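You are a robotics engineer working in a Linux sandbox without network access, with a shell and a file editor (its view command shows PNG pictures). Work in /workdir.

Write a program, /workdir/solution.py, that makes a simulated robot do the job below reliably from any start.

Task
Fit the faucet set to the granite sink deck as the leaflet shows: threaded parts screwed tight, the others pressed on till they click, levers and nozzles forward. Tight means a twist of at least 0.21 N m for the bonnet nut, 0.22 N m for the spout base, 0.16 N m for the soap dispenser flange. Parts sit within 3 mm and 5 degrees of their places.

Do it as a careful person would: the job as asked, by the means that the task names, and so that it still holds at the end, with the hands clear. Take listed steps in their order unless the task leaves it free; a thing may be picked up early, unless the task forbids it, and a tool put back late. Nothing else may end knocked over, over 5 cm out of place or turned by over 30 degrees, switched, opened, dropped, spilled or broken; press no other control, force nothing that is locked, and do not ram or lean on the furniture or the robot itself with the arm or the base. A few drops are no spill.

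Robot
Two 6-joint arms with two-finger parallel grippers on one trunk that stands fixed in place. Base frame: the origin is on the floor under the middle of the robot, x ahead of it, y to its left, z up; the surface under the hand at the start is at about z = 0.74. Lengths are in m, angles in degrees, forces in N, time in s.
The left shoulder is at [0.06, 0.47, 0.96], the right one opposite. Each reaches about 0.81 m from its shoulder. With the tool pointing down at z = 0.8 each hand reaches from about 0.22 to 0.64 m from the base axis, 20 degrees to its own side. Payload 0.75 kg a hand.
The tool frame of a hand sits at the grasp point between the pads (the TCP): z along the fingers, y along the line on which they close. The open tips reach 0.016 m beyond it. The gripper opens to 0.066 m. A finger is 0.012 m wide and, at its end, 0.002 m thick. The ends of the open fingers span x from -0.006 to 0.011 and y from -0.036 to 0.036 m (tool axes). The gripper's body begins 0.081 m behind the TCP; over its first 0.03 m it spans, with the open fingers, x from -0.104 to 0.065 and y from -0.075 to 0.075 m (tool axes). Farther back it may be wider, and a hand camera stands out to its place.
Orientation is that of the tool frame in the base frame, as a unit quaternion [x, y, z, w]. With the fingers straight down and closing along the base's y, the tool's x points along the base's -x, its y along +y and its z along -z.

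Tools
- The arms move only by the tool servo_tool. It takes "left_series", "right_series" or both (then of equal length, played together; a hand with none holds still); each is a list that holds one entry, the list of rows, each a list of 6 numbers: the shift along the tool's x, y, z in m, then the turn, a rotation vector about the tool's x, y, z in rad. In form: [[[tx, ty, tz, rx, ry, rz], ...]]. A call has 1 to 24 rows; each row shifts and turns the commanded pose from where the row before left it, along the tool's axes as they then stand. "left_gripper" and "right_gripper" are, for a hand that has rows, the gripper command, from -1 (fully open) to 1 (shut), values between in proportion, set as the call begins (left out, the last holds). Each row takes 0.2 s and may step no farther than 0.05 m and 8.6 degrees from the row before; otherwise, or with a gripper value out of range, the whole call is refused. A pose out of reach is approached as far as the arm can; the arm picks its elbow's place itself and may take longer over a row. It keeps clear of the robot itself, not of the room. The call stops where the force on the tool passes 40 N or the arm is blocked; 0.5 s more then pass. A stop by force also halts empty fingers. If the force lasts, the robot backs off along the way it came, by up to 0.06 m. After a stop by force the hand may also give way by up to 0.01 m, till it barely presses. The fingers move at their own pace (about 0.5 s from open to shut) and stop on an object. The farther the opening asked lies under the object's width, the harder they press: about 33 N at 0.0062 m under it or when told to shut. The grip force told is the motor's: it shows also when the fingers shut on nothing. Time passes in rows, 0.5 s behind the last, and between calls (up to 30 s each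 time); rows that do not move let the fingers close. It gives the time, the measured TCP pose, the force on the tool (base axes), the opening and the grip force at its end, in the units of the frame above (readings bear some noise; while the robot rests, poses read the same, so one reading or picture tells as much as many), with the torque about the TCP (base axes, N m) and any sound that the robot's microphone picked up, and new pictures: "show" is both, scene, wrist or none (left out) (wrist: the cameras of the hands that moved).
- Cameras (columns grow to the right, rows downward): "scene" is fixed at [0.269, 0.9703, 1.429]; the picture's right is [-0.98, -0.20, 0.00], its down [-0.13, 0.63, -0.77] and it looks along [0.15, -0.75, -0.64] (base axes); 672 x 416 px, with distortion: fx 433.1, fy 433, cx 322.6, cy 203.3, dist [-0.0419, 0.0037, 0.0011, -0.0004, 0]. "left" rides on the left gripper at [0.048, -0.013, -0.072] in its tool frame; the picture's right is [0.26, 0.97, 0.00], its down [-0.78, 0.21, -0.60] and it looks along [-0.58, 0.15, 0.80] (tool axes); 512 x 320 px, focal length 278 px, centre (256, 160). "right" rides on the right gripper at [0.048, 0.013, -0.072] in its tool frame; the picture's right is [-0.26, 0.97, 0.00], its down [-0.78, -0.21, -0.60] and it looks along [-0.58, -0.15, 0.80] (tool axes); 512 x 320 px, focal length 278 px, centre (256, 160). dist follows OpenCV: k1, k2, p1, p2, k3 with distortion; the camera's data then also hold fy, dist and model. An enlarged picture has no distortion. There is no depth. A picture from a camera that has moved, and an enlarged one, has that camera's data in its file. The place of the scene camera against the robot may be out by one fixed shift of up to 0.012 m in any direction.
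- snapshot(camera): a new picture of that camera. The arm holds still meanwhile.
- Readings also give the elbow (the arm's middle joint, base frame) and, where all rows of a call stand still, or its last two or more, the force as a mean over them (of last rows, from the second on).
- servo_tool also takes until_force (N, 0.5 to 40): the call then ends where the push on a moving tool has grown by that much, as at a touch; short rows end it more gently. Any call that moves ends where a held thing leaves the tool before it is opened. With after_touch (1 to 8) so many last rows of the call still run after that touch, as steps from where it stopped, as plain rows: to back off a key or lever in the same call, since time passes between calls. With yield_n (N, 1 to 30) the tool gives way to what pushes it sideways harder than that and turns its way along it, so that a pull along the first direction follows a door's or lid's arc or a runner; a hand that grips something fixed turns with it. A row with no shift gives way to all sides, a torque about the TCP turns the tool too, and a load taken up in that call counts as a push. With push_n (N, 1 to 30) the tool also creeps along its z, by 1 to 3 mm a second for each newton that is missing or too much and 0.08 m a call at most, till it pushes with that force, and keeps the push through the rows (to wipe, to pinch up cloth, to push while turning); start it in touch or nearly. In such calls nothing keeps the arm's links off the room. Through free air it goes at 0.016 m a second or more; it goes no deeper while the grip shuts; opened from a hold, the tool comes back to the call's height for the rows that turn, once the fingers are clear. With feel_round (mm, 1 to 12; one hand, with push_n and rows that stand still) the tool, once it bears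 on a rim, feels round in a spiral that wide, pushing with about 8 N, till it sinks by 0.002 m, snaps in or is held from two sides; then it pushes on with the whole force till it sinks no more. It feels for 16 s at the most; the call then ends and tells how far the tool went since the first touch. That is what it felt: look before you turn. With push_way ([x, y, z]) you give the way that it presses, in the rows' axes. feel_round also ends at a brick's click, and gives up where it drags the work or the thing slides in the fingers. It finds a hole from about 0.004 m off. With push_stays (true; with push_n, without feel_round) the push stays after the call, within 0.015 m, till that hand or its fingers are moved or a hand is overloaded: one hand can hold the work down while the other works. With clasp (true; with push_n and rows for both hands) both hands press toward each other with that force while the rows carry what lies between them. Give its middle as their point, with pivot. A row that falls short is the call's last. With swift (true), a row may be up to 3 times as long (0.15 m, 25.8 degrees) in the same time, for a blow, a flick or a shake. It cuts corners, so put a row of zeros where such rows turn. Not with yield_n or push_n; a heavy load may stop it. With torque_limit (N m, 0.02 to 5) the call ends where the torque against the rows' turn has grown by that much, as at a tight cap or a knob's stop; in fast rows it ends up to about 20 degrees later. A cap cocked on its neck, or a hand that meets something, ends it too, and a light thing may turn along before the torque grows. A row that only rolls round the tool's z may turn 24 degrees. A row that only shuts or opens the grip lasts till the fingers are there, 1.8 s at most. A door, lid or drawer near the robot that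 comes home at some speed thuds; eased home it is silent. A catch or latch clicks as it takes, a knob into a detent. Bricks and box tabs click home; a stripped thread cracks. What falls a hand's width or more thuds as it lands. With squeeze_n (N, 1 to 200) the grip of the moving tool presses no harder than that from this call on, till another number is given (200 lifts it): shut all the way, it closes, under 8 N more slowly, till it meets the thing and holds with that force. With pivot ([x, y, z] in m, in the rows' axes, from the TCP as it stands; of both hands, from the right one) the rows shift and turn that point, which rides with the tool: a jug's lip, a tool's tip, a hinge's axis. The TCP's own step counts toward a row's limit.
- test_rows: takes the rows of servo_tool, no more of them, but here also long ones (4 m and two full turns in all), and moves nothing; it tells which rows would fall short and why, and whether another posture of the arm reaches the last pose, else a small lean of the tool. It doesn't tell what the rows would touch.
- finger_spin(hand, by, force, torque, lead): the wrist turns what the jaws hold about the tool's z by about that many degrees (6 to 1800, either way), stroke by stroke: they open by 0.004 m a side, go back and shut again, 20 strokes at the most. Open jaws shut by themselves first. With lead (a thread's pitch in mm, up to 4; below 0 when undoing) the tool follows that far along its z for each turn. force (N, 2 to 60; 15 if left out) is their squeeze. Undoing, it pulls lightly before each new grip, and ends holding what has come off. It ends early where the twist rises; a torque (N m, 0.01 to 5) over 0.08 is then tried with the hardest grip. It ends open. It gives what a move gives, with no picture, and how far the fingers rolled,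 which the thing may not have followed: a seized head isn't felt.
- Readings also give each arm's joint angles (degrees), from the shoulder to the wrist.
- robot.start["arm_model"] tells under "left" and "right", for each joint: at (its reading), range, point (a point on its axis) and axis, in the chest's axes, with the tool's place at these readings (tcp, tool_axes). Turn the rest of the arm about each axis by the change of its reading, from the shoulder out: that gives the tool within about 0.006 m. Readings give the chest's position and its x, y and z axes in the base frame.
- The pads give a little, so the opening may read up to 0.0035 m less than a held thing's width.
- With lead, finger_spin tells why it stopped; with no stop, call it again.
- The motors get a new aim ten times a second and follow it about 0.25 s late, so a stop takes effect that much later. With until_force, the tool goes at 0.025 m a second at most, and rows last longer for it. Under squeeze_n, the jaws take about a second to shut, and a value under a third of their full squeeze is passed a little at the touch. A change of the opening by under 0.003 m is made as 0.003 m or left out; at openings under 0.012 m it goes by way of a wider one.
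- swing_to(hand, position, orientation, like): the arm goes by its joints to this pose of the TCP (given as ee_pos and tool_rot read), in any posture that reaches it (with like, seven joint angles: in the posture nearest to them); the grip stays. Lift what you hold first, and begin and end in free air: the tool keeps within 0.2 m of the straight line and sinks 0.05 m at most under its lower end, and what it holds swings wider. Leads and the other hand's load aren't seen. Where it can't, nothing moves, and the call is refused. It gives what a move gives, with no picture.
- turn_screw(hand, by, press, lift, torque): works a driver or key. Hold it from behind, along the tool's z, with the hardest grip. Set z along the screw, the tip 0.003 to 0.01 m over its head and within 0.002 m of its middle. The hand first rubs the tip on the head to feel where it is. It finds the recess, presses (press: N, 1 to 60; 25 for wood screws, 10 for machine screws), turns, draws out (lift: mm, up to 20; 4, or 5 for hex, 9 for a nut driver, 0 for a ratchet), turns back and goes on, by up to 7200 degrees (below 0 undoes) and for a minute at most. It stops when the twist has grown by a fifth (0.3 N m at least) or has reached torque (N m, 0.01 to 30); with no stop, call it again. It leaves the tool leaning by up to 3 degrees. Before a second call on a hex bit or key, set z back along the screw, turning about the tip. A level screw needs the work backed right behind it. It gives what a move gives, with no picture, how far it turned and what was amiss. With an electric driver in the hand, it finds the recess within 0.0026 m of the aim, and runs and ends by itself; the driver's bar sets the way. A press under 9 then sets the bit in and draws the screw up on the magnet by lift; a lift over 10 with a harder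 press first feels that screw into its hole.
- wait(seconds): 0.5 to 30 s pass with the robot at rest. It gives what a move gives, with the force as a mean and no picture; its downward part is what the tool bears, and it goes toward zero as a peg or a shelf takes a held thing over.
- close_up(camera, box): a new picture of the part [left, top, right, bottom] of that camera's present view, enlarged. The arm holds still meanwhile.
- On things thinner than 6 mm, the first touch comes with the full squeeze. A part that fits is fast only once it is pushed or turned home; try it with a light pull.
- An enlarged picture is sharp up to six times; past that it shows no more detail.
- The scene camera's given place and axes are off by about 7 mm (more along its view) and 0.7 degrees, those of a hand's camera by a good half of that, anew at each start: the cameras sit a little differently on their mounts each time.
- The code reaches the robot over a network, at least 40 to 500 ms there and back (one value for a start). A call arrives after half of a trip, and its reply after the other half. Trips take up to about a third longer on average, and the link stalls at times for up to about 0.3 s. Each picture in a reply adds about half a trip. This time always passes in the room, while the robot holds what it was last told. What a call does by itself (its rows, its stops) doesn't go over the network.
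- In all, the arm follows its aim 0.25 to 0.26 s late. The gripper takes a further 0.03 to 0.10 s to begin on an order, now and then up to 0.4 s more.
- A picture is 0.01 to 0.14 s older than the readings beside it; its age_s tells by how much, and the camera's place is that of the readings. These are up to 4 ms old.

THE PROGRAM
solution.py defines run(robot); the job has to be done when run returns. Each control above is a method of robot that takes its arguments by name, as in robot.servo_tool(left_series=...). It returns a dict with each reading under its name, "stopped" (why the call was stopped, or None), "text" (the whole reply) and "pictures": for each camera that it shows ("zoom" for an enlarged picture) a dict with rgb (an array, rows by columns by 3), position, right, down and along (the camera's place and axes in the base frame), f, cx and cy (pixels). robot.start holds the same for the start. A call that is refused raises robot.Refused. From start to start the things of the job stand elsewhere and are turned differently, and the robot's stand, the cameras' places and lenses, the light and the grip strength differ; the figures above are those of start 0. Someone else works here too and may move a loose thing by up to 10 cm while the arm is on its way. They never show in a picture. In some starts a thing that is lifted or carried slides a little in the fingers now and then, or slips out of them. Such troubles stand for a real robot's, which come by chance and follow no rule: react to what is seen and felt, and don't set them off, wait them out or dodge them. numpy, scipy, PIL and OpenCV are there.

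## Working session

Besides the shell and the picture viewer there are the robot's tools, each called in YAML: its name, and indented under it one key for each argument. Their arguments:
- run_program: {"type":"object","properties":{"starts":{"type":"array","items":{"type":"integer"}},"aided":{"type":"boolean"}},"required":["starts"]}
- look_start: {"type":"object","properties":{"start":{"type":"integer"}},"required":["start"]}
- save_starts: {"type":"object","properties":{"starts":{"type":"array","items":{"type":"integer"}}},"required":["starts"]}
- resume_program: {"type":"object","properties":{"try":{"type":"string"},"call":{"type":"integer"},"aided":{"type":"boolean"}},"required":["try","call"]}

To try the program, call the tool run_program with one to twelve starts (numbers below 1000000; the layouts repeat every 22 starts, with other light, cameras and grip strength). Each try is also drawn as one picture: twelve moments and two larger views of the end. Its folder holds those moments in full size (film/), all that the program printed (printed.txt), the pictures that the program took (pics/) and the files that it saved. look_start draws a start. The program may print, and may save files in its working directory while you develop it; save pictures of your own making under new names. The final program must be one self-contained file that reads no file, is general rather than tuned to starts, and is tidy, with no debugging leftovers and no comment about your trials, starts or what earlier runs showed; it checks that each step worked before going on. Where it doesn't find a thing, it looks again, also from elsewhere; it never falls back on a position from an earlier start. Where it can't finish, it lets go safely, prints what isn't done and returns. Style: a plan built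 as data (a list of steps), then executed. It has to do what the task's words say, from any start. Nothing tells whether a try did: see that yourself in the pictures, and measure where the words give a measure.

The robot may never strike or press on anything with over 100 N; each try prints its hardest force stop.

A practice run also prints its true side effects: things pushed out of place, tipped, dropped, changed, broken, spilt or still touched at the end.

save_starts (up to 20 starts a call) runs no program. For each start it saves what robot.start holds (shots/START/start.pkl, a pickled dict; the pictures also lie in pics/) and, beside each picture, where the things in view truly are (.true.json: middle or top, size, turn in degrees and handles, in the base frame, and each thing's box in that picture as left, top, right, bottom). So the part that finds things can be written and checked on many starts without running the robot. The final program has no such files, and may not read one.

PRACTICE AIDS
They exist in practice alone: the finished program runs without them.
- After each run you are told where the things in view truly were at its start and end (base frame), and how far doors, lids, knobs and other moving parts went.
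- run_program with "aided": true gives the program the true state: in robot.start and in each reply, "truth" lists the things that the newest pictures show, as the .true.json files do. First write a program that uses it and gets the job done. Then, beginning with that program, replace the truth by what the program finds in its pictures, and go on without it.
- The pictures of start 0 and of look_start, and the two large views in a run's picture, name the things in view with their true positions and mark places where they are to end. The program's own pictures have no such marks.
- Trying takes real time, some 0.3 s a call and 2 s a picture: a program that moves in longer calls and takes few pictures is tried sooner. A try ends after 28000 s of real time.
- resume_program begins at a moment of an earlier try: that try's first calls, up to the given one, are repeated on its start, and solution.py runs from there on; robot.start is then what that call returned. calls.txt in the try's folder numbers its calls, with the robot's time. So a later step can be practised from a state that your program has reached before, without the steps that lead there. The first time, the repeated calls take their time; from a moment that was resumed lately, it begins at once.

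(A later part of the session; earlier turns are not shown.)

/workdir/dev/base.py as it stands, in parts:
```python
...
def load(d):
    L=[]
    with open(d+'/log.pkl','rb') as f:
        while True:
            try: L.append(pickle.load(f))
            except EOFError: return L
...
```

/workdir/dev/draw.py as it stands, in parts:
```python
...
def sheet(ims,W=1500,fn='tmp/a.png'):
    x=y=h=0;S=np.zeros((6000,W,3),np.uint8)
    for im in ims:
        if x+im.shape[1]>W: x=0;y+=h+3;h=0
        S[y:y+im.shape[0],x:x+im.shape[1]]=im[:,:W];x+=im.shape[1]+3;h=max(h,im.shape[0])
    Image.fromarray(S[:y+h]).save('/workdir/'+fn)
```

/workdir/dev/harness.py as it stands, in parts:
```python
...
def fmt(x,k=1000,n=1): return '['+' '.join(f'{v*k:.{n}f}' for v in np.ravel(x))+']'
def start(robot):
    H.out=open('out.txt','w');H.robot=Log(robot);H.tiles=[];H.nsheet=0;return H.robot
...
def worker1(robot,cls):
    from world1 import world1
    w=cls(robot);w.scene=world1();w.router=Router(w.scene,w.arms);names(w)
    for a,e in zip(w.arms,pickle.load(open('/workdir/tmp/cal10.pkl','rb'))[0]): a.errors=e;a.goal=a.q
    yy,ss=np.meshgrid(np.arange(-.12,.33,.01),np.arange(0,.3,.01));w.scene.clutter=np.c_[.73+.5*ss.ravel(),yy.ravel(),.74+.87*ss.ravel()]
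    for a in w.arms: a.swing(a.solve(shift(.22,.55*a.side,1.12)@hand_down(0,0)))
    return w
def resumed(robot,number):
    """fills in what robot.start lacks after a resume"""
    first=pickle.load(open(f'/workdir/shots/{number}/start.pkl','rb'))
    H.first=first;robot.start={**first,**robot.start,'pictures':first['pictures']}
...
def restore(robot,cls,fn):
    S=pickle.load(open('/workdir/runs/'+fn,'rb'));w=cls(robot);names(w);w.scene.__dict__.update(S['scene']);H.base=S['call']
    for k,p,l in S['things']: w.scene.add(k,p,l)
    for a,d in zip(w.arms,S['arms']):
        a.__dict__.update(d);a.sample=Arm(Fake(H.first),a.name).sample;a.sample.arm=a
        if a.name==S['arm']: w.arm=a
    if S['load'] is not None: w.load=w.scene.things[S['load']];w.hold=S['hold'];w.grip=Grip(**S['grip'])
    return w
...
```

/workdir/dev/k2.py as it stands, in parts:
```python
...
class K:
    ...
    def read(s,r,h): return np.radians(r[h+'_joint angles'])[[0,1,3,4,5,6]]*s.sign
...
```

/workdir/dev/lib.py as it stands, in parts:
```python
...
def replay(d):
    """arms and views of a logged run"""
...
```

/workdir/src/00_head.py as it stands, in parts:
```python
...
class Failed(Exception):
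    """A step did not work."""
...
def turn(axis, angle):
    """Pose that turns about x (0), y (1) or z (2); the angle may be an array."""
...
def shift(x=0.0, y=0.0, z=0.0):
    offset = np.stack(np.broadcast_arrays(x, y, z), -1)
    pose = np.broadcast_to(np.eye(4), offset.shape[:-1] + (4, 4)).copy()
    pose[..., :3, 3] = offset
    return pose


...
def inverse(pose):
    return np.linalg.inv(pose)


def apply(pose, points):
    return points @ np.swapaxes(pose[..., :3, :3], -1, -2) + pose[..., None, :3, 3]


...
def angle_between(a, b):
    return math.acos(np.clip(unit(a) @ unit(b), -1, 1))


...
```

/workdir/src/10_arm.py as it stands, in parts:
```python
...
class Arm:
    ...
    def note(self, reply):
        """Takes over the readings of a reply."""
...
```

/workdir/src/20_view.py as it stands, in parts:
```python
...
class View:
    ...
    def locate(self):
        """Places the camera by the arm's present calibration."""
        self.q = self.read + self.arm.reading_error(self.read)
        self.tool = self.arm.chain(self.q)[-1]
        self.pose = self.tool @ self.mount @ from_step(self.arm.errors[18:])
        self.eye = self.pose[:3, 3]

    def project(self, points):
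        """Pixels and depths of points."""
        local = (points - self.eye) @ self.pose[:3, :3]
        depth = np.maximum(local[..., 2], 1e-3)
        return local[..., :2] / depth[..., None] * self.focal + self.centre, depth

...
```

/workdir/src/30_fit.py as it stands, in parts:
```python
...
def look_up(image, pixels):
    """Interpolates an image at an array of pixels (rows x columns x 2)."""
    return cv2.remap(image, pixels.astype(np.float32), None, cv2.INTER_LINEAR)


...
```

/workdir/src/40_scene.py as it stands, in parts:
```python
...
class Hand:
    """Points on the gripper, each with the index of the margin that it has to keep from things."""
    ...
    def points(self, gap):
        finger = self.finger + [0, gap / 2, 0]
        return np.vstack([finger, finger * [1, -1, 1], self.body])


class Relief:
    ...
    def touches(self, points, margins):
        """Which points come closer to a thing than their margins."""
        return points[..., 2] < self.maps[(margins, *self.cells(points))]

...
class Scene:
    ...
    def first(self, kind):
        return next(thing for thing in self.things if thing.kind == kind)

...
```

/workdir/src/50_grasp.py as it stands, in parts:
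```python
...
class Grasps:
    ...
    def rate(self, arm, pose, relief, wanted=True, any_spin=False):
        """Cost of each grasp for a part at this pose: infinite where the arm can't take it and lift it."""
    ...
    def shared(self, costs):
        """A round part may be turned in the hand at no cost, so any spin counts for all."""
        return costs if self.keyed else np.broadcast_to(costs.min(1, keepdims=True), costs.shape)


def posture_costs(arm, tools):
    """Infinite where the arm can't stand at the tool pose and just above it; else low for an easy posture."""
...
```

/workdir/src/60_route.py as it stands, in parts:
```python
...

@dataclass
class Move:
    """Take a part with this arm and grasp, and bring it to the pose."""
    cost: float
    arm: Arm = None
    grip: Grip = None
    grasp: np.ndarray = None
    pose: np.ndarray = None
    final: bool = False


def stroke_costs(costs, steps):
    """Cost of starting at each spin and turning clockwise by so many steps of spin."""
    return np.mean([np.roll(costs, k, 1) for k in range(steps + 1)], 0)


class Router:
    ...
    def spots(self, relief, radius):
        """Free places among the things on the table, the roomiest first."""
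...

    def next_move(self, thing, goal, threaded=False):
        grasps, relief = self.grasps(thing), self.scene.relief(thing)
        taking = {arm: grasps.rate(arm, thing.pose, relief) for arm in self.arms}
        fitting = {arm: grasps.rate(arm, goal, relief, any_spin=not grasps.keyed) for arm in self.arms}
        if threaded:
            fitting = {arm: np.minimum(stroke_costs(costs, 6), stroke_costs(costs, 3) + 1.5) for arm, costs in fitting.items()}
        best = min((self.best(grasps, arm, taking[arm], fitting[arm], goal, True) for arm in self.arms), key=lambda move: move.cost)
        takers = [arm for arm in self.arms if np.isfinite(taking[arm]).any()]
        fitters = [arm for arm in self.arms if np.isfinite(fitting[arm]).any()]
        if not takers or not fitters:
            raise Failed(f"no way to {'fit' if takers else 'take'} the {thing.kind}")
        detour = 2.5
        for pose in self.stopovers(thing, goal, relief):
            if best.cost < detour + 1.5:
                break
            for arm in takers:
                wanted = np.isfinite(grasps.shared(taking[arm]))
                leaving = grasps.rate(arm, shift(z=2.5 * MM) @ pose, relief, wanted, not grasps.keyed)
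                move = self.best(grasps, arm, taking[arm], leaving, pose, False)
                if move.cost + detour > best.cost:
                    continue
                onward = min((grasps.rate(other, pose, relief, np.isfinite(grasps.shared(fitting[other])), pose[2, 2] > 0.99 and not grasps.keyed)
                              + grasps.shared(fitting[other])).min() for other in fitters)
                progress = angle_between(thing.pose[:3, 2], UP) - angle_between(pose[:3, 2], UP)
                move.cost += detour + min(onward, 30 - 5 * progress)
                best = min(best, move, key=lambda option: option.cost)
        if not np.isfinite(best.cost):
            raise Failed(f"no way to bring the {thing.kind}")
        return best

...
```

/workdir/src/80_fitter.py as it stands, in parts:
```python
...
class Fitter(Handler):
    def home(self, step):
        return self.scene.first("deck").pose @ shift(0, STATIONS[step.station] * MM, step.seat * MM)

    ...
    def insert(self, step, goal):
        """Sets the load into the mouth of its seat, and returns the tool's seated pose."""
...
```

```bash
cd /workdir; cat dev/lib.py dev/world1.py dev/draw.py dev/o.sh; cat tmp/p1.py; ls runs; ls shots/1 shots/1/pics; ls tmp
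```

```text
"""loads src/*.py into one namespace, plus dev helpers"""
import glob,pickle,sys,time,json
for _f in sorted(glob.glob('/workdir/src/*.py')): exec(compile(open(_f).read(),_f,'exec'))
np.set_printoptions(suppress=True, precision=4, linewidth=200)
from PIL import Image
sys.path.insert(0,'/workdir/dev')
from base import Log,load
class Fake:
    def __init__(s,start): s.start=start
def replay(d):
    """arms and views of a logged run"""
    L=load(d);rb=Fake(L[0][2]);arms=[Arm(rb,'left'),Arm(rb,'right')];A={a.name:a for a in arms};V=[];tag=None;cam=None
    for i,(n,k,r) in enumerate(L):
        if n=='note':
            if k=='tag': tag=r
            continue
        if 'left_ee_pos' in r:
            for a in arms: a.note(r)
        for c,p in r['pictures'].items():
            h=k.get('camera') if c=='zoom' else c
            if h in A:
                v=View(A[h],p);v.zoom=c=='zoom';v.tag=tag;v.truth=r.get('truth');v.i=i;V.append(v)
    return arms,V,L
"""hand-made scene of start 1"""
from lib import *
def world1():
    sc=Scene();sc.table=z=.7362
    names=['escutcheon','escutcheon','spout base','nut','gasket','red button','red cartridge','hot lever','cold lever','air gap body','hot valve','spout stud','sprayer hole','soap stud','pump head','cap','flange','holder','pump','cover','sprayer','spout']
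    for n,P in zip(names,pickle.load(open('/workdir/tmp/poses1.pkl','rb'))): sc.add(n,P,family(n) in GRIPS)
    sc.add('cold valve',shift(.62,.0715,.8024));sc.add('deck',shift(.6204,.1115,.8022)@turn(2,178.92*DEG))
    sc.add('tray',shift(.5205,-.2585,z)@turn(2,-.9*DEG));sc.add('stand',shift(.637,.427,z-.001))
    sc.add('blue cartridge',shift(.5527,-.2869,.7645),True);sc.add('blue button',shift(.4968,-.2855,.766),True);sc.add('nut',shift(.3581,.2753,.7355)@turn(2,-63.5*DEG),True)
    return sc
_w=world1
def world1():
    sc=_w();sc.area=np.array([t.middle[:2] for t in sc.things]);sc.table=.7352;return sc

_w2=world1
def world1():
    sc=_w2();sc.table=.7362;D=sc.first('deck');D.pose=shift(-.001,.0003,0)@D.pose
    for k,y in STATIONS.items(): sc.first(k).pose=D.pose@shift(0,y*MM,0)
    return sc
from lib import *
def overlay(shape,pose,v,size=300,others=(),extra=(),text=None,pad=1.15,upright=True):
    P=apply(pose,shape.points[shape.outline(apply(inverse(pose),v.eye[None])[0])]);p=v.project(P)[0]
    p=np.clip(p,0,v.size);c=(p.min(0)+p.max(0))/2;h=max((p.max(0)-p.min(0)).max()/2*pad,8);s=size/2/h*(-1 if upright else 1)
    M=np.array([[s,0,size/2-c[0]*s],[0,s,size/2-c[1]*s]]);im=cv2.warpAffine(v.rgb,M,(size,size),flags=cv2.INTER_CUBIC)
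    for (sh,po),col in zip([(shape,pose)]+list(extra),[(255,0,255),(0,255,255),(255,255,0),(255,128,0)]*9):
        P=apply(po,sh.points[sh.outline(apply(inverse(po),v.eye[None])[0])]);P=P[v.shows(P,others)]
        for x in v.project(P)[0]*s+M[:,2]: cv2.circle(im,tuple(np.rint(x*16).astype(int).tolist()),12,col,-1,cv2.LINE_AA,4)
    if text: cv2.putText(im,text,(3,12),0,.42,(255,255,0),1)
    return im
def sheet(ims,W=1500,fn='tmp/a.png'):
    x=y=h=0;S=np.zeros((6000,W,3),np.uint8)
    for im in ims:
        if x+im.shape[1]>W: x=0;y+=h+3;h=0
        S[y:y+im.shape[0],x:x+im.shape[1]]=im[:,:W];x+=im.shape[1]+3;h=max(h,im.shape[0])
    Image.fromarray(S[:y+h]).save('/workdir/'+fn)
#!/bin/bash
# usage: o.sh run [from] [to] : compact log
f=$(ls -d /workdir/runs/$1*|head -1)/out.txt
awk -v a=${2:-0} -v b=${3:-99999} '{if($2 ~ /^t[0-9]+$/) n=$1} n>=a && n<=b' $f | sed -E 's/ T\[[^]]*\]//; s/(err \[[^]]*\]) \[[^]]*\]/\1/; s/ +at / /; s/ t[0-9]+ / /; s/ +$//' | cut -c1-${W:-170}
import sys;sys.path.insert(0,'dev')
from harness import *
class R: pass
r=R();r.start=pickle.load(open('shots/1/start.pkl','rb'));resumed(r,1);w=restore(r,Fitter,'022_start1/snap_10.pkl')
for step in PLAN[11:]:
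    th=[t for t in w.scene.things if t.kind==step.part and t.loose][0]
    for _ in range(4):
        t=time.time()
        try: m=w.router.next_move(th,w.home(step),bool(step.twist))
        except Failed as e: print(e);break
        w.arm=m.arm;m.arm.set_gap(.066);P=apply(th.pose,th.shape.sparse);t1=time.time();T=w.lookout(th.pose@m.grasp,P[::len(P)//60+1])
        print(th.kind,m.arm.name,m.final,round(m.cost,1),m.grip.low,m.grip.depth,fmt(m.pose[:3,3]),'tilt',fmt((th.pose@m.grasp)[:3,2],1,2),fmt((m.pose@m.grasp)[:3,2],1,2),round(t1-t,1),fmt((T-th.pose@m.grasp)[:3,3]),round(time.time()-t1,1))
        th.pose=m.pose
        if m.final: break
    th.pose=w.home(step);th.loose=False
002_start1
003_start0
004_start0
005_start1
006_start1
006_start2
007_start1
007_start2
007_start3
008_start2
009_start2
010_start1
011_start1
012_start1
013_start1
014_start1
015_start1
016_start1
017_start1
018_start1
019_start1
020_start1
021_start1
022_start1
023_start1
024_start1
025_start1
026_start1
shots/1:
pics
start.pkl

shots/1/pics:
000_left.json
000_left.png
000_left.true.json
000_right.json
000_right.png
000_right.true.json
000_scene.json
000_scene.png
000_scene.true.json
a.png
a.py
cal0.py
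cal10.pkl
cal10.py
ext.py
fit.py
fit1.py
fr.py
g.png
h.py
j1.py
j2.py
j3.py
j4.py
j5.py
j6.py
j7.py
j8.py
j9.py
jj.py
l1.py
l2.py
l3.py
l4.py
o1.txt
o2
o2.txt
p1.py
p2.py
p3.py
poses1.pkl
prof.py
prof2.py
prof3.py
prof4.py
prof5.py
prof6.py
prof7.py
scene0.png
scene12.png
scene18.png
scene6.png
ser.pkl
sheet.py
sheet10.py
t.py
tr.py
tr10.pkl
z0.png
z1.png
z2.png
z3.png
z4.png
z5.png
```

View /workdir/start0/pics/000_scene.png

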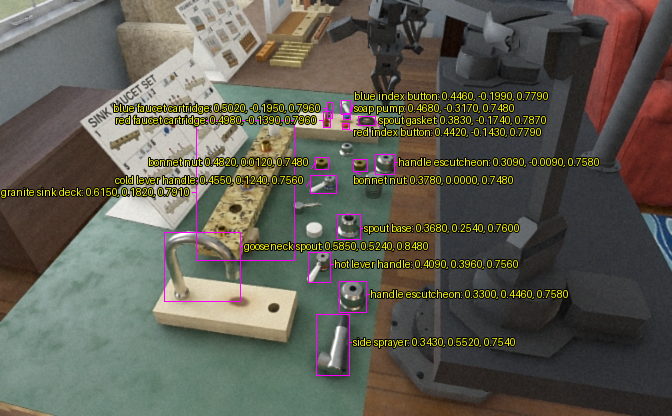

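```bash
cd /workdir; python3 - <<'EOF'
s=open('src/60_route.py').read()
a=s.index("    def next_move(")
s=s[:a]+'''    def onward(self, grasps, pose, relief, finishing):
        """Cost of taking a part up again from this pose and getting it home."""
        upright = pose[2, 2] > 0.99 and not grasps.keyed
        return min((grasps.rate(arm, pose, relief, np.isfinite(grasps.shared(costs)), upright) + grasps.shared(costs)).min()
                   for arm, costs in finishing.items())

    def next_move(self, thing, goal, threaded=False):
        grasps, relief = self.grasps(thing), self.scene.relief(thing)
        taking = {arm: grasps.rate(arm, thing.pose, relief) for arm in self.arms}
        fitting = {arm: grasps.rate(arm, goal, relief, any_spin=not grasps.keyed) for arm in self.arms}
        if threaded:
            fitting = {arm: np.minimum(stroke_costs(costs, 6), stroke_costs(costs, 3) + 1.5) for arm, costs in fitting.items()}
        takers = [arm for arm in self.arms if np.isfinite(taking[arm]).any()]
        if not takers or not any(np.isfinite(costs).any() for costs in fitting.values()):
            raise Failed(f"no way to {'fit' if takers else 'take'} the {thing.kind}")
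        best = min(self.best(grasps, arm, taking[arm], fitting[arm], goal, True) for arm in takers)
        finishing = dict(fitting)
        if thing.kind == "sprayer" and best.cost > DETOUR + 1.5:
            for pose in self.turned_aside(thing, goal, relief):
                onward = DETOUR + self.onward(grasps, pose, relief, fitting)
                for arm in self.arms if np.isfinite(onward) else ():
                    leaving = grasps.rate(arm, pose, relief) + onward
                    finishing[arm] = np.minimum(finishing[arm], leaving)
                    best = min(best, self.best(grasps, arm, taking[arm], leaving, pose, False))
        for pose in self.stopovers(thing, relief):
            if best.cost < DETOUR + 1.5:
                break
            for arm in takers:
                leaving = grasps.rate(arm, shift(z=2.5 * MM) @ pose, relief, np.isfinite(grasps.shared(taking[arm])), not grasps.keyed)
                move = self.best(grasps, arm, taking[arm], leaving + DETOUR, pose, False)
                if move < best:
                    progress = angle_between(thing.pose[:3, 2], UP) - angle_between(pose[:3, 2], UP)
                    move.cost += min(self.onward(grasps, pose, relief, finishing), 30 - 5 * progress)
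                    best = min(best, move)
        if not np.isfinite(best.cost):
            raise Failed(f"no way to bring the {thing.kind}")
        return best

    def turned_aside(self, thing, goal, relief):
        """Poses of a part that stands in its seat facing another way, from which it can be taken anew."""
        head = thing.shape.sparse[np.hypot(*thing.shape.sparse[:, :2].T) > 0.02]
        return [pose for pose in goal @ turn(2, SPINS[2:-1:2]) if not relief.touches(apply(pose, head), 1).any()]

    def stopovers(self, thing, relief):
        """Poses in which a part can be left on the table and taken anew."""
        grasps = self.grasps(thing)
        for spot in self.spots(relief, 0.02):
            for rest in grasps.rests:
                for yaw in SPINS[::3] if grasps.keyed or abs(rest[2, 2]) < 0.99 else [0]:
                    pose = shift(*spot, relief.table) @ turn(2, yaw) @ rest
                    if not relief.touches(apply(pose, thing.shape.sparse), 2).any():
                        yield pose
'''
s=s.replace('''@dataclass
class Move:
    """Take a part with this arm and grasp, and bring it to the pose."""
    cost: float
    arm: Arm = None
    grip: Grip = None
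    grasp: np.ndarray = None
    pose: np.ndarray = None
    final: bool = False
''','''DETOUR = 2.5


@dataclass
class Move:
    """Take a part with this arm and grasp, and bring it to the pose."""
    cost: float
    arm: Arm
    grip: Grip
    grasp: np.ndarray
    pose: np.ndarray
    final: bool

    def __lt__(self, other):
        return self.cost < other.cost
''')
open('src/60_route.py','w').write(s)
EOF
time python3 tmp/p1.py
```

```text
red button right False 3.8 10 9.0 [438.0 -2.0 736.2] tilt [0.08 0.33 -0.94] [0.06 0.34 -0.94] 0.4 [0.0 0.0 30.0] 0.0
red button left True 0.6 10 9.0 [621.7 231.8 863.2] tilt [0.06 -0.34 -0.94] [0.29 -0.18 -0.94] 0.1 [0.0 0.0 30.0] 0.1
cap left True 1.5 2.5 9.0 [623.2 311.8 824.2] tilt [0.22 0.26 -0.94] [0.26 -0.22 -0.94] 0.2 [-9.6 -11.5 30.0] 0.1
cover left True 3.8 27 9.0 [623.2 311.8 802.2] tilt [0.46 0.15 -0.88] [0.87 -0.02 -0.50] 0.2 [0.0 0.0 50.0] 0.1
flange right True 1.8 9 9.0 [615.6 -88.2 802.2] tilt [0.53 -0.36 -0.77] [0.33 0.55 -0.77] 0.2 [-12.4 8.4 30.0] 0.1
holder right True 2.1 23 9.0 [617.1 -8.2 788.2] tilt [0.76 -0.07 -0.64] [0.72 0.25 -0.64] 0.2 [-29.9 2.8 30.0] 0.1
no way to take the pump
pump head left False 4.0 3 9.0 [394.9 64.9 736.2] tilt [0.02 -0.17 -0.98] [-0.06 -0.16 -0.98] 1.4 [0.0 0.0 50.0] 0.1
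pump head right True 0.9 3 9.0 [615.6 -88.2 840.2] tilt [0.00 0.50 -0.87] [0.44 0.24 -0.87] 0.2 [-15.0 -45.0 30.0] 0.1
sprayer left False 9.1 34 9.0 [405.7 156.6 748.6] tilt [0.24 0.05 -0.97] [-0.35 -0.02 -0.94] 7.2 [-26.0 14.9 30.0] 0.1
sprayer left True 5.5 19 9.0 [617.1 -8.2 798.2] tilt [0.61 0.42 -0.67] [0.58 -0.44 -0.68] 13.9 [-20.2 6.5 30.0] 0.0
spout left True 2.3 -9 9.0 [620.2 151.8 815.2] tilt [0.63 0.01 -0.77] [0.64 -0.01 -0.77] 1.5 [-119.8 -30.7 30.0] 0.0
real	0m28.145s
user	0m27.807s
sys	0m0.464s
```

```bash
cd /workdir; cat > tmp/p4.py <<'EOF'
import sys;sys.path.insert(0,'dev')
from harness import *
class R: pass
r=R();r.start=pickle.load(open('shots/1/start.pkl','rb'));resumed(r,1);w=restore(r,Fitter,'022_start1/snap_10.pkl')
sc=w.scene
for t in sc.things: print(t.kind,fmt(t.middle),t.loose,fmt(t.pose[:3,2],1,2))
th=sc.first('pump');g=w.router.grasps(th);rel=sc.relief(th)
for arm in w.arms:
    tools=th.pose@g.poses
    for k,grip in enumerate(g.grips):
        ok=np.isfinite(g.costs[k]);st=ok&(-tools[k][...,2,2]>math.cos(STEEPEST));pc=np.full(ok.shape,np.inf);pc[st]=posture_costs(arm,tools[k][st])
        i=np.isfinite(pc)
        P=apply(tools[k][i],sc.hand.points(grip.gap))
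        low=(P[...,2]-rel.MARGINS[sc.hand.margins]).min(-1)+rel.MARGINS[0]-rel.table
        print(arm.name,k,ok.sum(),st.sum(),i.sum(),'touch',rel.touches(P,sc.hand.margins).any(-1).sum() if i.any() else 0,'low',fmt(np.sort(low)[::-1][:5]))
EOF
python3 tmp/p4.py
```

```text
escutcheon [618.6 71.8 820.2] False [0.00 0.00 1.00]
escutcheon [621.7 231.8 820.2] False [0.00 0.00 1.00]
spout base [620.2 151.8 825.2] False [0.00 0.00 1.00]
nut [618.6 71.8 823.2] False [0.00 0.00 1.00]
gasket [620.2 151.8 803.7] False [0.00 0.00 1.00]
red button [497.7 -229.8 775.4] True [0.00 0.00 1.00]
red cartridge [621.7 231.8 832.6] False [0.00 0.00 1.00]
hot lever [596.7 232.3 855.2] False [0.00 0.00 1.00]
cold lever [593.6 72.3 855.2] False [0.00 0.00 1.00]
air gap body [623.2 311.8 819.2] False [0.00 0.00 1.00]
hot valve [621.7 231.8 813.2] False [0.00 0.00 1.00]
spout stud [620.2 151.8 814.7] False [0.00 0.00 1.00]
sprayer hole [617.1 -8.2 787.2] False [0.00 0.00 1.00]
soap stud [615.6 -88.2 809.7] False [0.00 0.00 1.00]
pump head [383.1 203.9 747.1] True [0.00 0.00 1.00]
cap [479.2 379.0 742.5] True [0.00 0.00 1.00]
flange [366.2 -154.6 748.7] True [0.00 0.00 1.00]
holder [576.4 -369.4 755.8] True [0.00 0.00 1.00]
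pump [731.9 -295.2 743.4] True [-0.13 0.98 0.16]
cover [369.9 101.7 759.5] True [-0.93 -0.36 0.02]
sprayer [470.3 212.6 748.5] True [0.88 -0.47 0.02]
spout [669.8 429.7 843.8] True [0.01 -0.00 1.00]
cold valve [618.6 71.8 813.2] False [0.00 0.00 1.00]
deck [619.4 111.8 768.2] False [0.00 0.00 1.00]
tray [520.5 -258.5 755.2] False [0.00 0.00 1.00]
stand [637.0 427.0 754.2] False [0.00 0.00 1.00]
blue cartridge [618.6 71.8 832.6] False [0.00 0.00 1.00]
blue button [618.6 71.8 872.7] False [0.00 0.00 1.00]
nut [621.7 231.8 823.2] False [0.00 0.00 1.00]
left 0 1296 268 0 touch 0 low []
left 1 684 174 0 touch 0 low []
left 2 792 157 0 touch 0 low []
right 0 1296 268 12 touch 12 low [-4.2 -4.2 -4.6 -4.6 -5.9]
right 1 684 174 7 touch 7 low [1.6 1.0 0.8 0.8 0.6]
right 2 792 157 10 touch 8 low [-5.7 -6.2 -6.2 -6.6 -6.6]
```

View /workdir/shots/1/pics/000_scene.png

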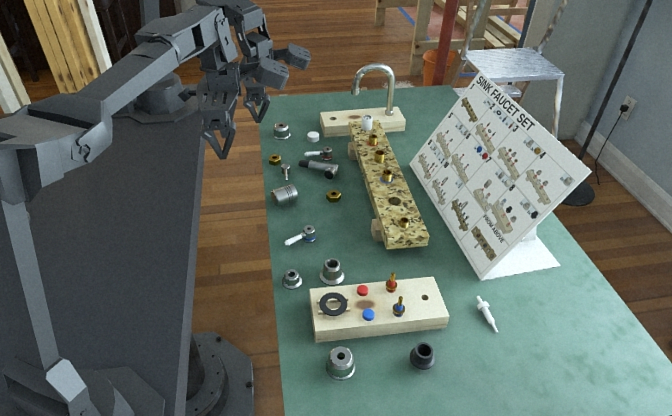

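```bash
cd /workdir; ls runs/011_start1 | head; ls runs/011_start1/pics | wc -l; cat tmp/prof7.py; cat tmp/h.py | head -40; python3 - <<'EOF'
import sys;sys.path.insert(0,'dev')
from lib import *
L=load('runs/011_start1')
for i,(n,k,r) in enumerate(L):
    if n=='note': print(i,k,str(r)[:80])
EOF
```

```text
calls.txt
film
film.png
log.pkl
out.txt
pics
printed.txt
solution.py
206
from prof5 import *
import prof
W=[v for v in prof.V+V if not v.zoom and v.tag=='cal']
def ortho(T,x0,x1,z0,z1,s,n):
    xs=np.arange(x0*s,x1*s)/s*MM;zs=np.arange(z1*s,z0*s,-1)/s*MM;P=T[:3,3]+xs[None,:,None]*T[:3,0]+zs[:,None,None]*T[:3,2];A=[]
    for v in W:
        if unit(v.eye-T[:3,3])@n<.35: continue
        p=v.project(P)[0];im=samp(v.rgb,p).astype(np.float32);im[samp(v.clear[...,None].astype(np.uint8),p)[...,0]==0]=np.nan;A.append(im)
    im=np.nan_to_num(np.nanmedian(A,0)).astype(np.uint8);g=im.copy()
    for z in range(z0,z1):
        if z%20==0: cv2.line(g,(0,int((z1-z)*s)),(9999,int((z1-z)*s)),(255,0,255));cv2.putText(im,str(z),(2,int((z1-z)*s-2)),0,.35,(255,60,0))
    for x in range(x0,x1):
        if x%20==0: cv2.line(g,(int((x-x0)*s),0),(int((x-x0)*s),9999),(255,0,255));cv2.putText(im,str(x),(int((x-x0)*s+2),10),0,.35,(255,60,0))
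    return cv2.addWeighted(im,.75,g,.25,0)
D=shift(.6204,.1115,.8022)@turn(2,-91.08*DEG);flat=turn(0,-90*DEG)
ims=[ortho(D@flat,-260,260,-60,60,2.5,UP),ortho(D@shift(y=-.04),-260,260,-75,10,2.5,-D[:3,1])]
ims.append(ortho(shift(.5,-.258,.7745)@turn(2,-.5*DEG)@flat,-130,160,-70,70,2.5,UP))
ims.append(ortho(shift(.62,.43,.7735)@turn(2,.3*DEG)@flat,-130,160,-70,70,2.5,UP))
sheet(ims,1500)
vi,seen,pof,fl=pickle.load(open('tmp/tr10.pkl','rb'));Ws=[prof.V[i] for i in vi]
r=np.array([unit(Ws[s].pose[:3,:3]@np.r_[f,1]) for s,f in zip(seen,fl)]);ey=np.array([Ws[s].eye for s in seen]);pp=lambda x:np.add.reduceat(x,np.flatnonzero(np.diff(pof,prepend=-1)))
A=np.eye(3)-r[:,:,None]*r[:,None];pts=np.linalg.solve(pp(A)+1e-7*np.eye(3),pp(A@ey[...,None]))[...,0]
q=pts[(pts[:,0]>.68)&(pts[:,0]<1.1)&(abs(pts[:,1]-.1)<.3)]
for z in np.arange(.74,1.1,.03):
    m=q[(q[:,2]>z)&(q[:,2]<z+.03)]
    if len(m)>3: print(round(z,2),len(m),np.percentile(m[:,0],[10,50,90]),np.percentile(m[:,1],[2,98]))
import sys;sys.path.insert(0,'dev')
from base import load
import glob
for d in sorted(glob.glob('runs/01[2-9]*')+glob.glob('runs/02*')):
    try: L=load(d)
    except Exception as e: print(d,e);continue
    print(d,[(i,r.get('heard')) for i,(n,k,r) in enumerate(L) if n!='note' and r.get('heard')])
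4 tag cal
6 tag ('pump head', array([0.385, 0.215, 0.75 ]))
9 tag cal
11 tag ('pump head', array([0.385, 0.215, 0.75 ]))
14 tag cal
16 tag ('pump head', array([0.385, 0.215, 0.75 ]))
19 tag cal
21 tag ('pump head', array([0.385, 0.215, 0.75 ]))
24 tag cal
26 tag ('cover', array([0.385, 0.1  , 0.755]))
29 tag cal
31 tag ('cover', array([0.385, 0.1  , 0.755]))
34 tag cal
36 tag ('cover', array([0.385, 0.1  , 0.755]))
39 tag cal
41 tag ('cover', array([0.385, 0.1  , 0.755]))
44 tag cal
46 tag ('cap', array([0.46 , 0.393, 0.75 ]))
49 tag cal
51 tag ('cap', array([0.46 , 0.393, 0.75 ]))
54 tag cal
56 tag ('cap', array([0.46 , 0.393, 0.75 ]))
60 tag cal
62 tag ('cap', array([0.46 , 0.393, 0.75 ]))
65 tag cal
67 tag ('spout', array([0.722, 0.428, 0.79 ]))
70 tag cal
72 tag ('spout', array([0.722, 0.428, 0.79 ]))
75 tag cal
77 tag ('spout', array([0.722, 0.428, 0.79 ]))
80 tag cal
82 tag ('spout', array([0.61 , 0.428, 0.85 ]))
86 tag cal
88 tag ('spout', array([0.61 , 0.428, 0.85 ]))
91 tag cal
93 tag ('spout', array([0.61 , 0.428, 0.85 ]))
96 tag cal
98 tag ('spout', array([0.61 , 0.428, 0.85 ]))
101 tag cal
103 tag ('sprayer', array([0.47 , 0.215, 0.75 ]))
106 tag cal
108 tag ('sprayer', array([0.47 , 0.215, 0.75 ]))
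111 tag cal
113 tag ('sprayer', array([0.47 , 0.215, 0.75 ]))
116 tag cal
118 tag ('sprayer', array([0.47 , 0.215, 0.75 ]))
122 tag cal
124 tag ('flange', array([ 0.366, -0.155,  0.75 ]))
127 tag cal
129 tag ('flange', array([ 0.366, -0.155,  0.75 ]))
132 tag cal
134 tag ('flange', array([ 0.366, -0.155,  0.75 ]))
137 tag cal
139 tag ('flange', array([ 0.366, -0.155,  0.75 ]))
142 tag cal
144 tag ('holder', array([ 0.576, -0.37 ,  0.755]))
147 tag cal
149 tag ('holder', array([ 0.576, -0.37 ,  0.755]))
152 tag cal
154 tag ('holder', array([ 0.576, -0.37 ,  0.755]))
157 tag cal
159 tag ('holder', array([ 0.576, -0.37 ,  0.755]))
162 tag cal
164 tag ('pump', array([ 0.733, -0.295,  0.745]))
167 tag cal
169 tag ('pump', array([ 0.733, -0.295,  0.745]))
172 tag cal
174 tag ('pump', array([ 0.733, -0.295,  0.745]))
179 tag ('self',)
181 tag cal
183 tag ('gripper', 'left', array([-0.731 ,  0.451 ,  1.1927, -0.0557,  1.4628, -0.7662]
185 tag ('gripper', 'left', array([-0.731 ,  0.451 ,  1.1927, -0.0557,  1.4628, -0.7662]
188 tag ('self',)
190 tag cal
192 tag ('gripper', 'left', array([-0.732 ,  0.4578,  1.1799, -0.0596,  1.4606,  0.8046]
194 tag ('gripper', 'left', array([-0.732 ,  0.4578,  1.1799, -0.0596,  1.4606,  0.8046]
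198 tag ('self',)
200 tag cal
202 tag ('gripper', 'left', array([-0.7309,  0.4616,  1.1745, -0.0592,  1.4638, -2.3353]
204 tag ('gripper', 'left', array([-0.7309,  0.4616,  1.1745, -0.0592,  1.4638, -2.3353]
207 tag ('self',)
209 tag cal
211 tag ('gripper', 'left', array([-0.732 ,  0.463 ,  1.178 , -0.0614,  1.457 , -1.5516]
213 tag ('gripper', 'left', array([-0.732 ,  0.463 ,  1.178 , -0.0614,  1.457 , -1.5516]
216 tag ('self',)
218 tag cal
220 tag ('gripper', 'left', array([-0.7315,  0.4633,  1.1784, -0.0612,  1.4572, -0.7662]
222 tag ('gripper', 'left', array([-0.7315,  0.4633,  1.1784, -0.0612,  1.4572, -0.7662]
225 tag ('self',)
227 tag cal
229 tag ('gripper', 'left', array([-0.7317,  0.4648,  1.1789, -0.0595,  1.4577,  0.8011]
231 tag ('gripper', 'left', array([-0.7317,  0.4648,  1.1789, -0.0595,  1.4577,  0.8011]
237 tag ('self',)
239 tag cal
241 tag ('gripper', 'right', array([0.7305, 0.4597, 1.1857, 0.0049, 1.5047, 0.7069]), 0.
243 tag ('gripper', 'right', array([0.7305, 0.4597, 1.1857, 0.0049, 1.5047, 0.7069]), 0.
246 tag ('self',)
248 tag cal
250 tag ('gripper', 'right', array([ 0.73  ,  0.4719,  1.1638,  0.0054,  1.5126, -0.8552
252 tag ('gripper', 'right', array([ 0.73  ,  0.4719,  1.1638,  0.0054,  1.5126, -0.8552
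```

```bash
cd /workdir; cat > tmp/g2.py <<'EOF'
import sys;sys.path.insert(0,'dev')
from lib import *
from draw import sheet
arms,V,L=replay('runs/011_start1')
for a,e in zip(arms,pickle.load(open('tmp/cal10.pkl','rb'))[0]): a.errors=e
ims=[]
H=Hand()
for v in V:
    if v.tag and v.tag[0]=='gripper':
        v.locate();name=v.tag[1];a=[x for x in arms if x.name==name][0]
        r=[x for x in L[:v.i+1] if x[0]!='note' and 'left_ee_pos' in x[2]][-1][2];a.note(r)
        T=a.pose
        im=v.rgb.copy();im=(255*(im/255.)**.55).astype(np.uint8)
        P=apply(T,H.points(a.gap))
        print(v.i,v.zoom,v.tag[1],a.gap,np.round(apply(inverse(T),v.eye[None])[0],3),im.shape)
        if not v.zoom: continue
        # ortho view on the plane through the tool axis facing the camera
        e=apply(inverse(T),v.eye[None])[0];ax=1 if abs(e[0])>abs(e[1]) else 0
        s=2.2;us=np.arange(-130*s,100*s)/s*MM;zs=np.arange(-170*s,30*s)/s*MM
        Q=T[:3,3]+us[None,:,None]*T[:3,ax]+zs[:,None,None]*T[:3,2]
        o=look_up(im,v.project(Q)[0]).copy()
        for z in range(-160,30,20): cv2.line(o,(0,int((z+170)*s)),(999,int((z+170)*s)),(255,0,255));cv2.putText(o,str(z),(2,int((z+170)*s-2)),0,.35,(255,255,0))
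        for x in range(-120,100,20): cv2.line(o,(int((x+130)*s),0),(int((x+130)*s),999),(255,0,255));cv2.putText(o,str(x),(int((x+130)*s+2),10),0,.35,(255,255,0))
        cv2.putText(o,f'{v.i} ax{ax} gap{a.gap*1e3:.0f} e{np.round(e,2)}',(30,430),0,.45,(0,255,255));ims.append(o)
sheet(ims,1540)
EOF
python3 tmp/g2.py
```

```text
184 True left 0.066 [ 0.129 -0.42  -0.013] (320, 512, 3)
186 True left 0.066 [ 0.129 -0.42  -0.013] (320, 512, 3)
193 True left 0.066 [-0.417 -0.13  -0.01 ] (320, 512, 3)
195 True left 0.066 [-0.417 -0.13  -0.01 ] (320, 512, 3)
203 True left 0.066 [ 0.417  0.131 -0.01 ] (320, 512, 3)
205 True left 0.066 [ 0.417  0.131 -0.01 ] (320, 512, 3)
212 True left 0.0204 [ 0.387 -0.201 -0.01 ] (320, 512, 3)
214 True left 0.0204 [ 0.387 -0.201 -0.01 ] (320, 512, 3)
221 True left 0.0 [ 0.132 -0.416 -0.01 ] (320, 512, 3)
223 True left 0.0 [ 0.132 -0.416 -0.01 ] (320, 512, 3)
230 True left 0.0 [-0.416 -0.133 -0.012] (320, 512, 3)
232 True left 0.0 [-0.416 -0.133 -0.012] (320, 512, 3)
242 True right 0.066 [ 0.128  0.419 -0.013] (320, 512, 3)
244 True right 0.066 [ 0.128  0.419 -0.013] (320, 512, 3)
251 True right 0.066 [-0.416  0.135 -0.011] (320, 512, 3)
253 True right 0.066 [-0.416  0.135 -0.011] (320, 512, 3)
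```

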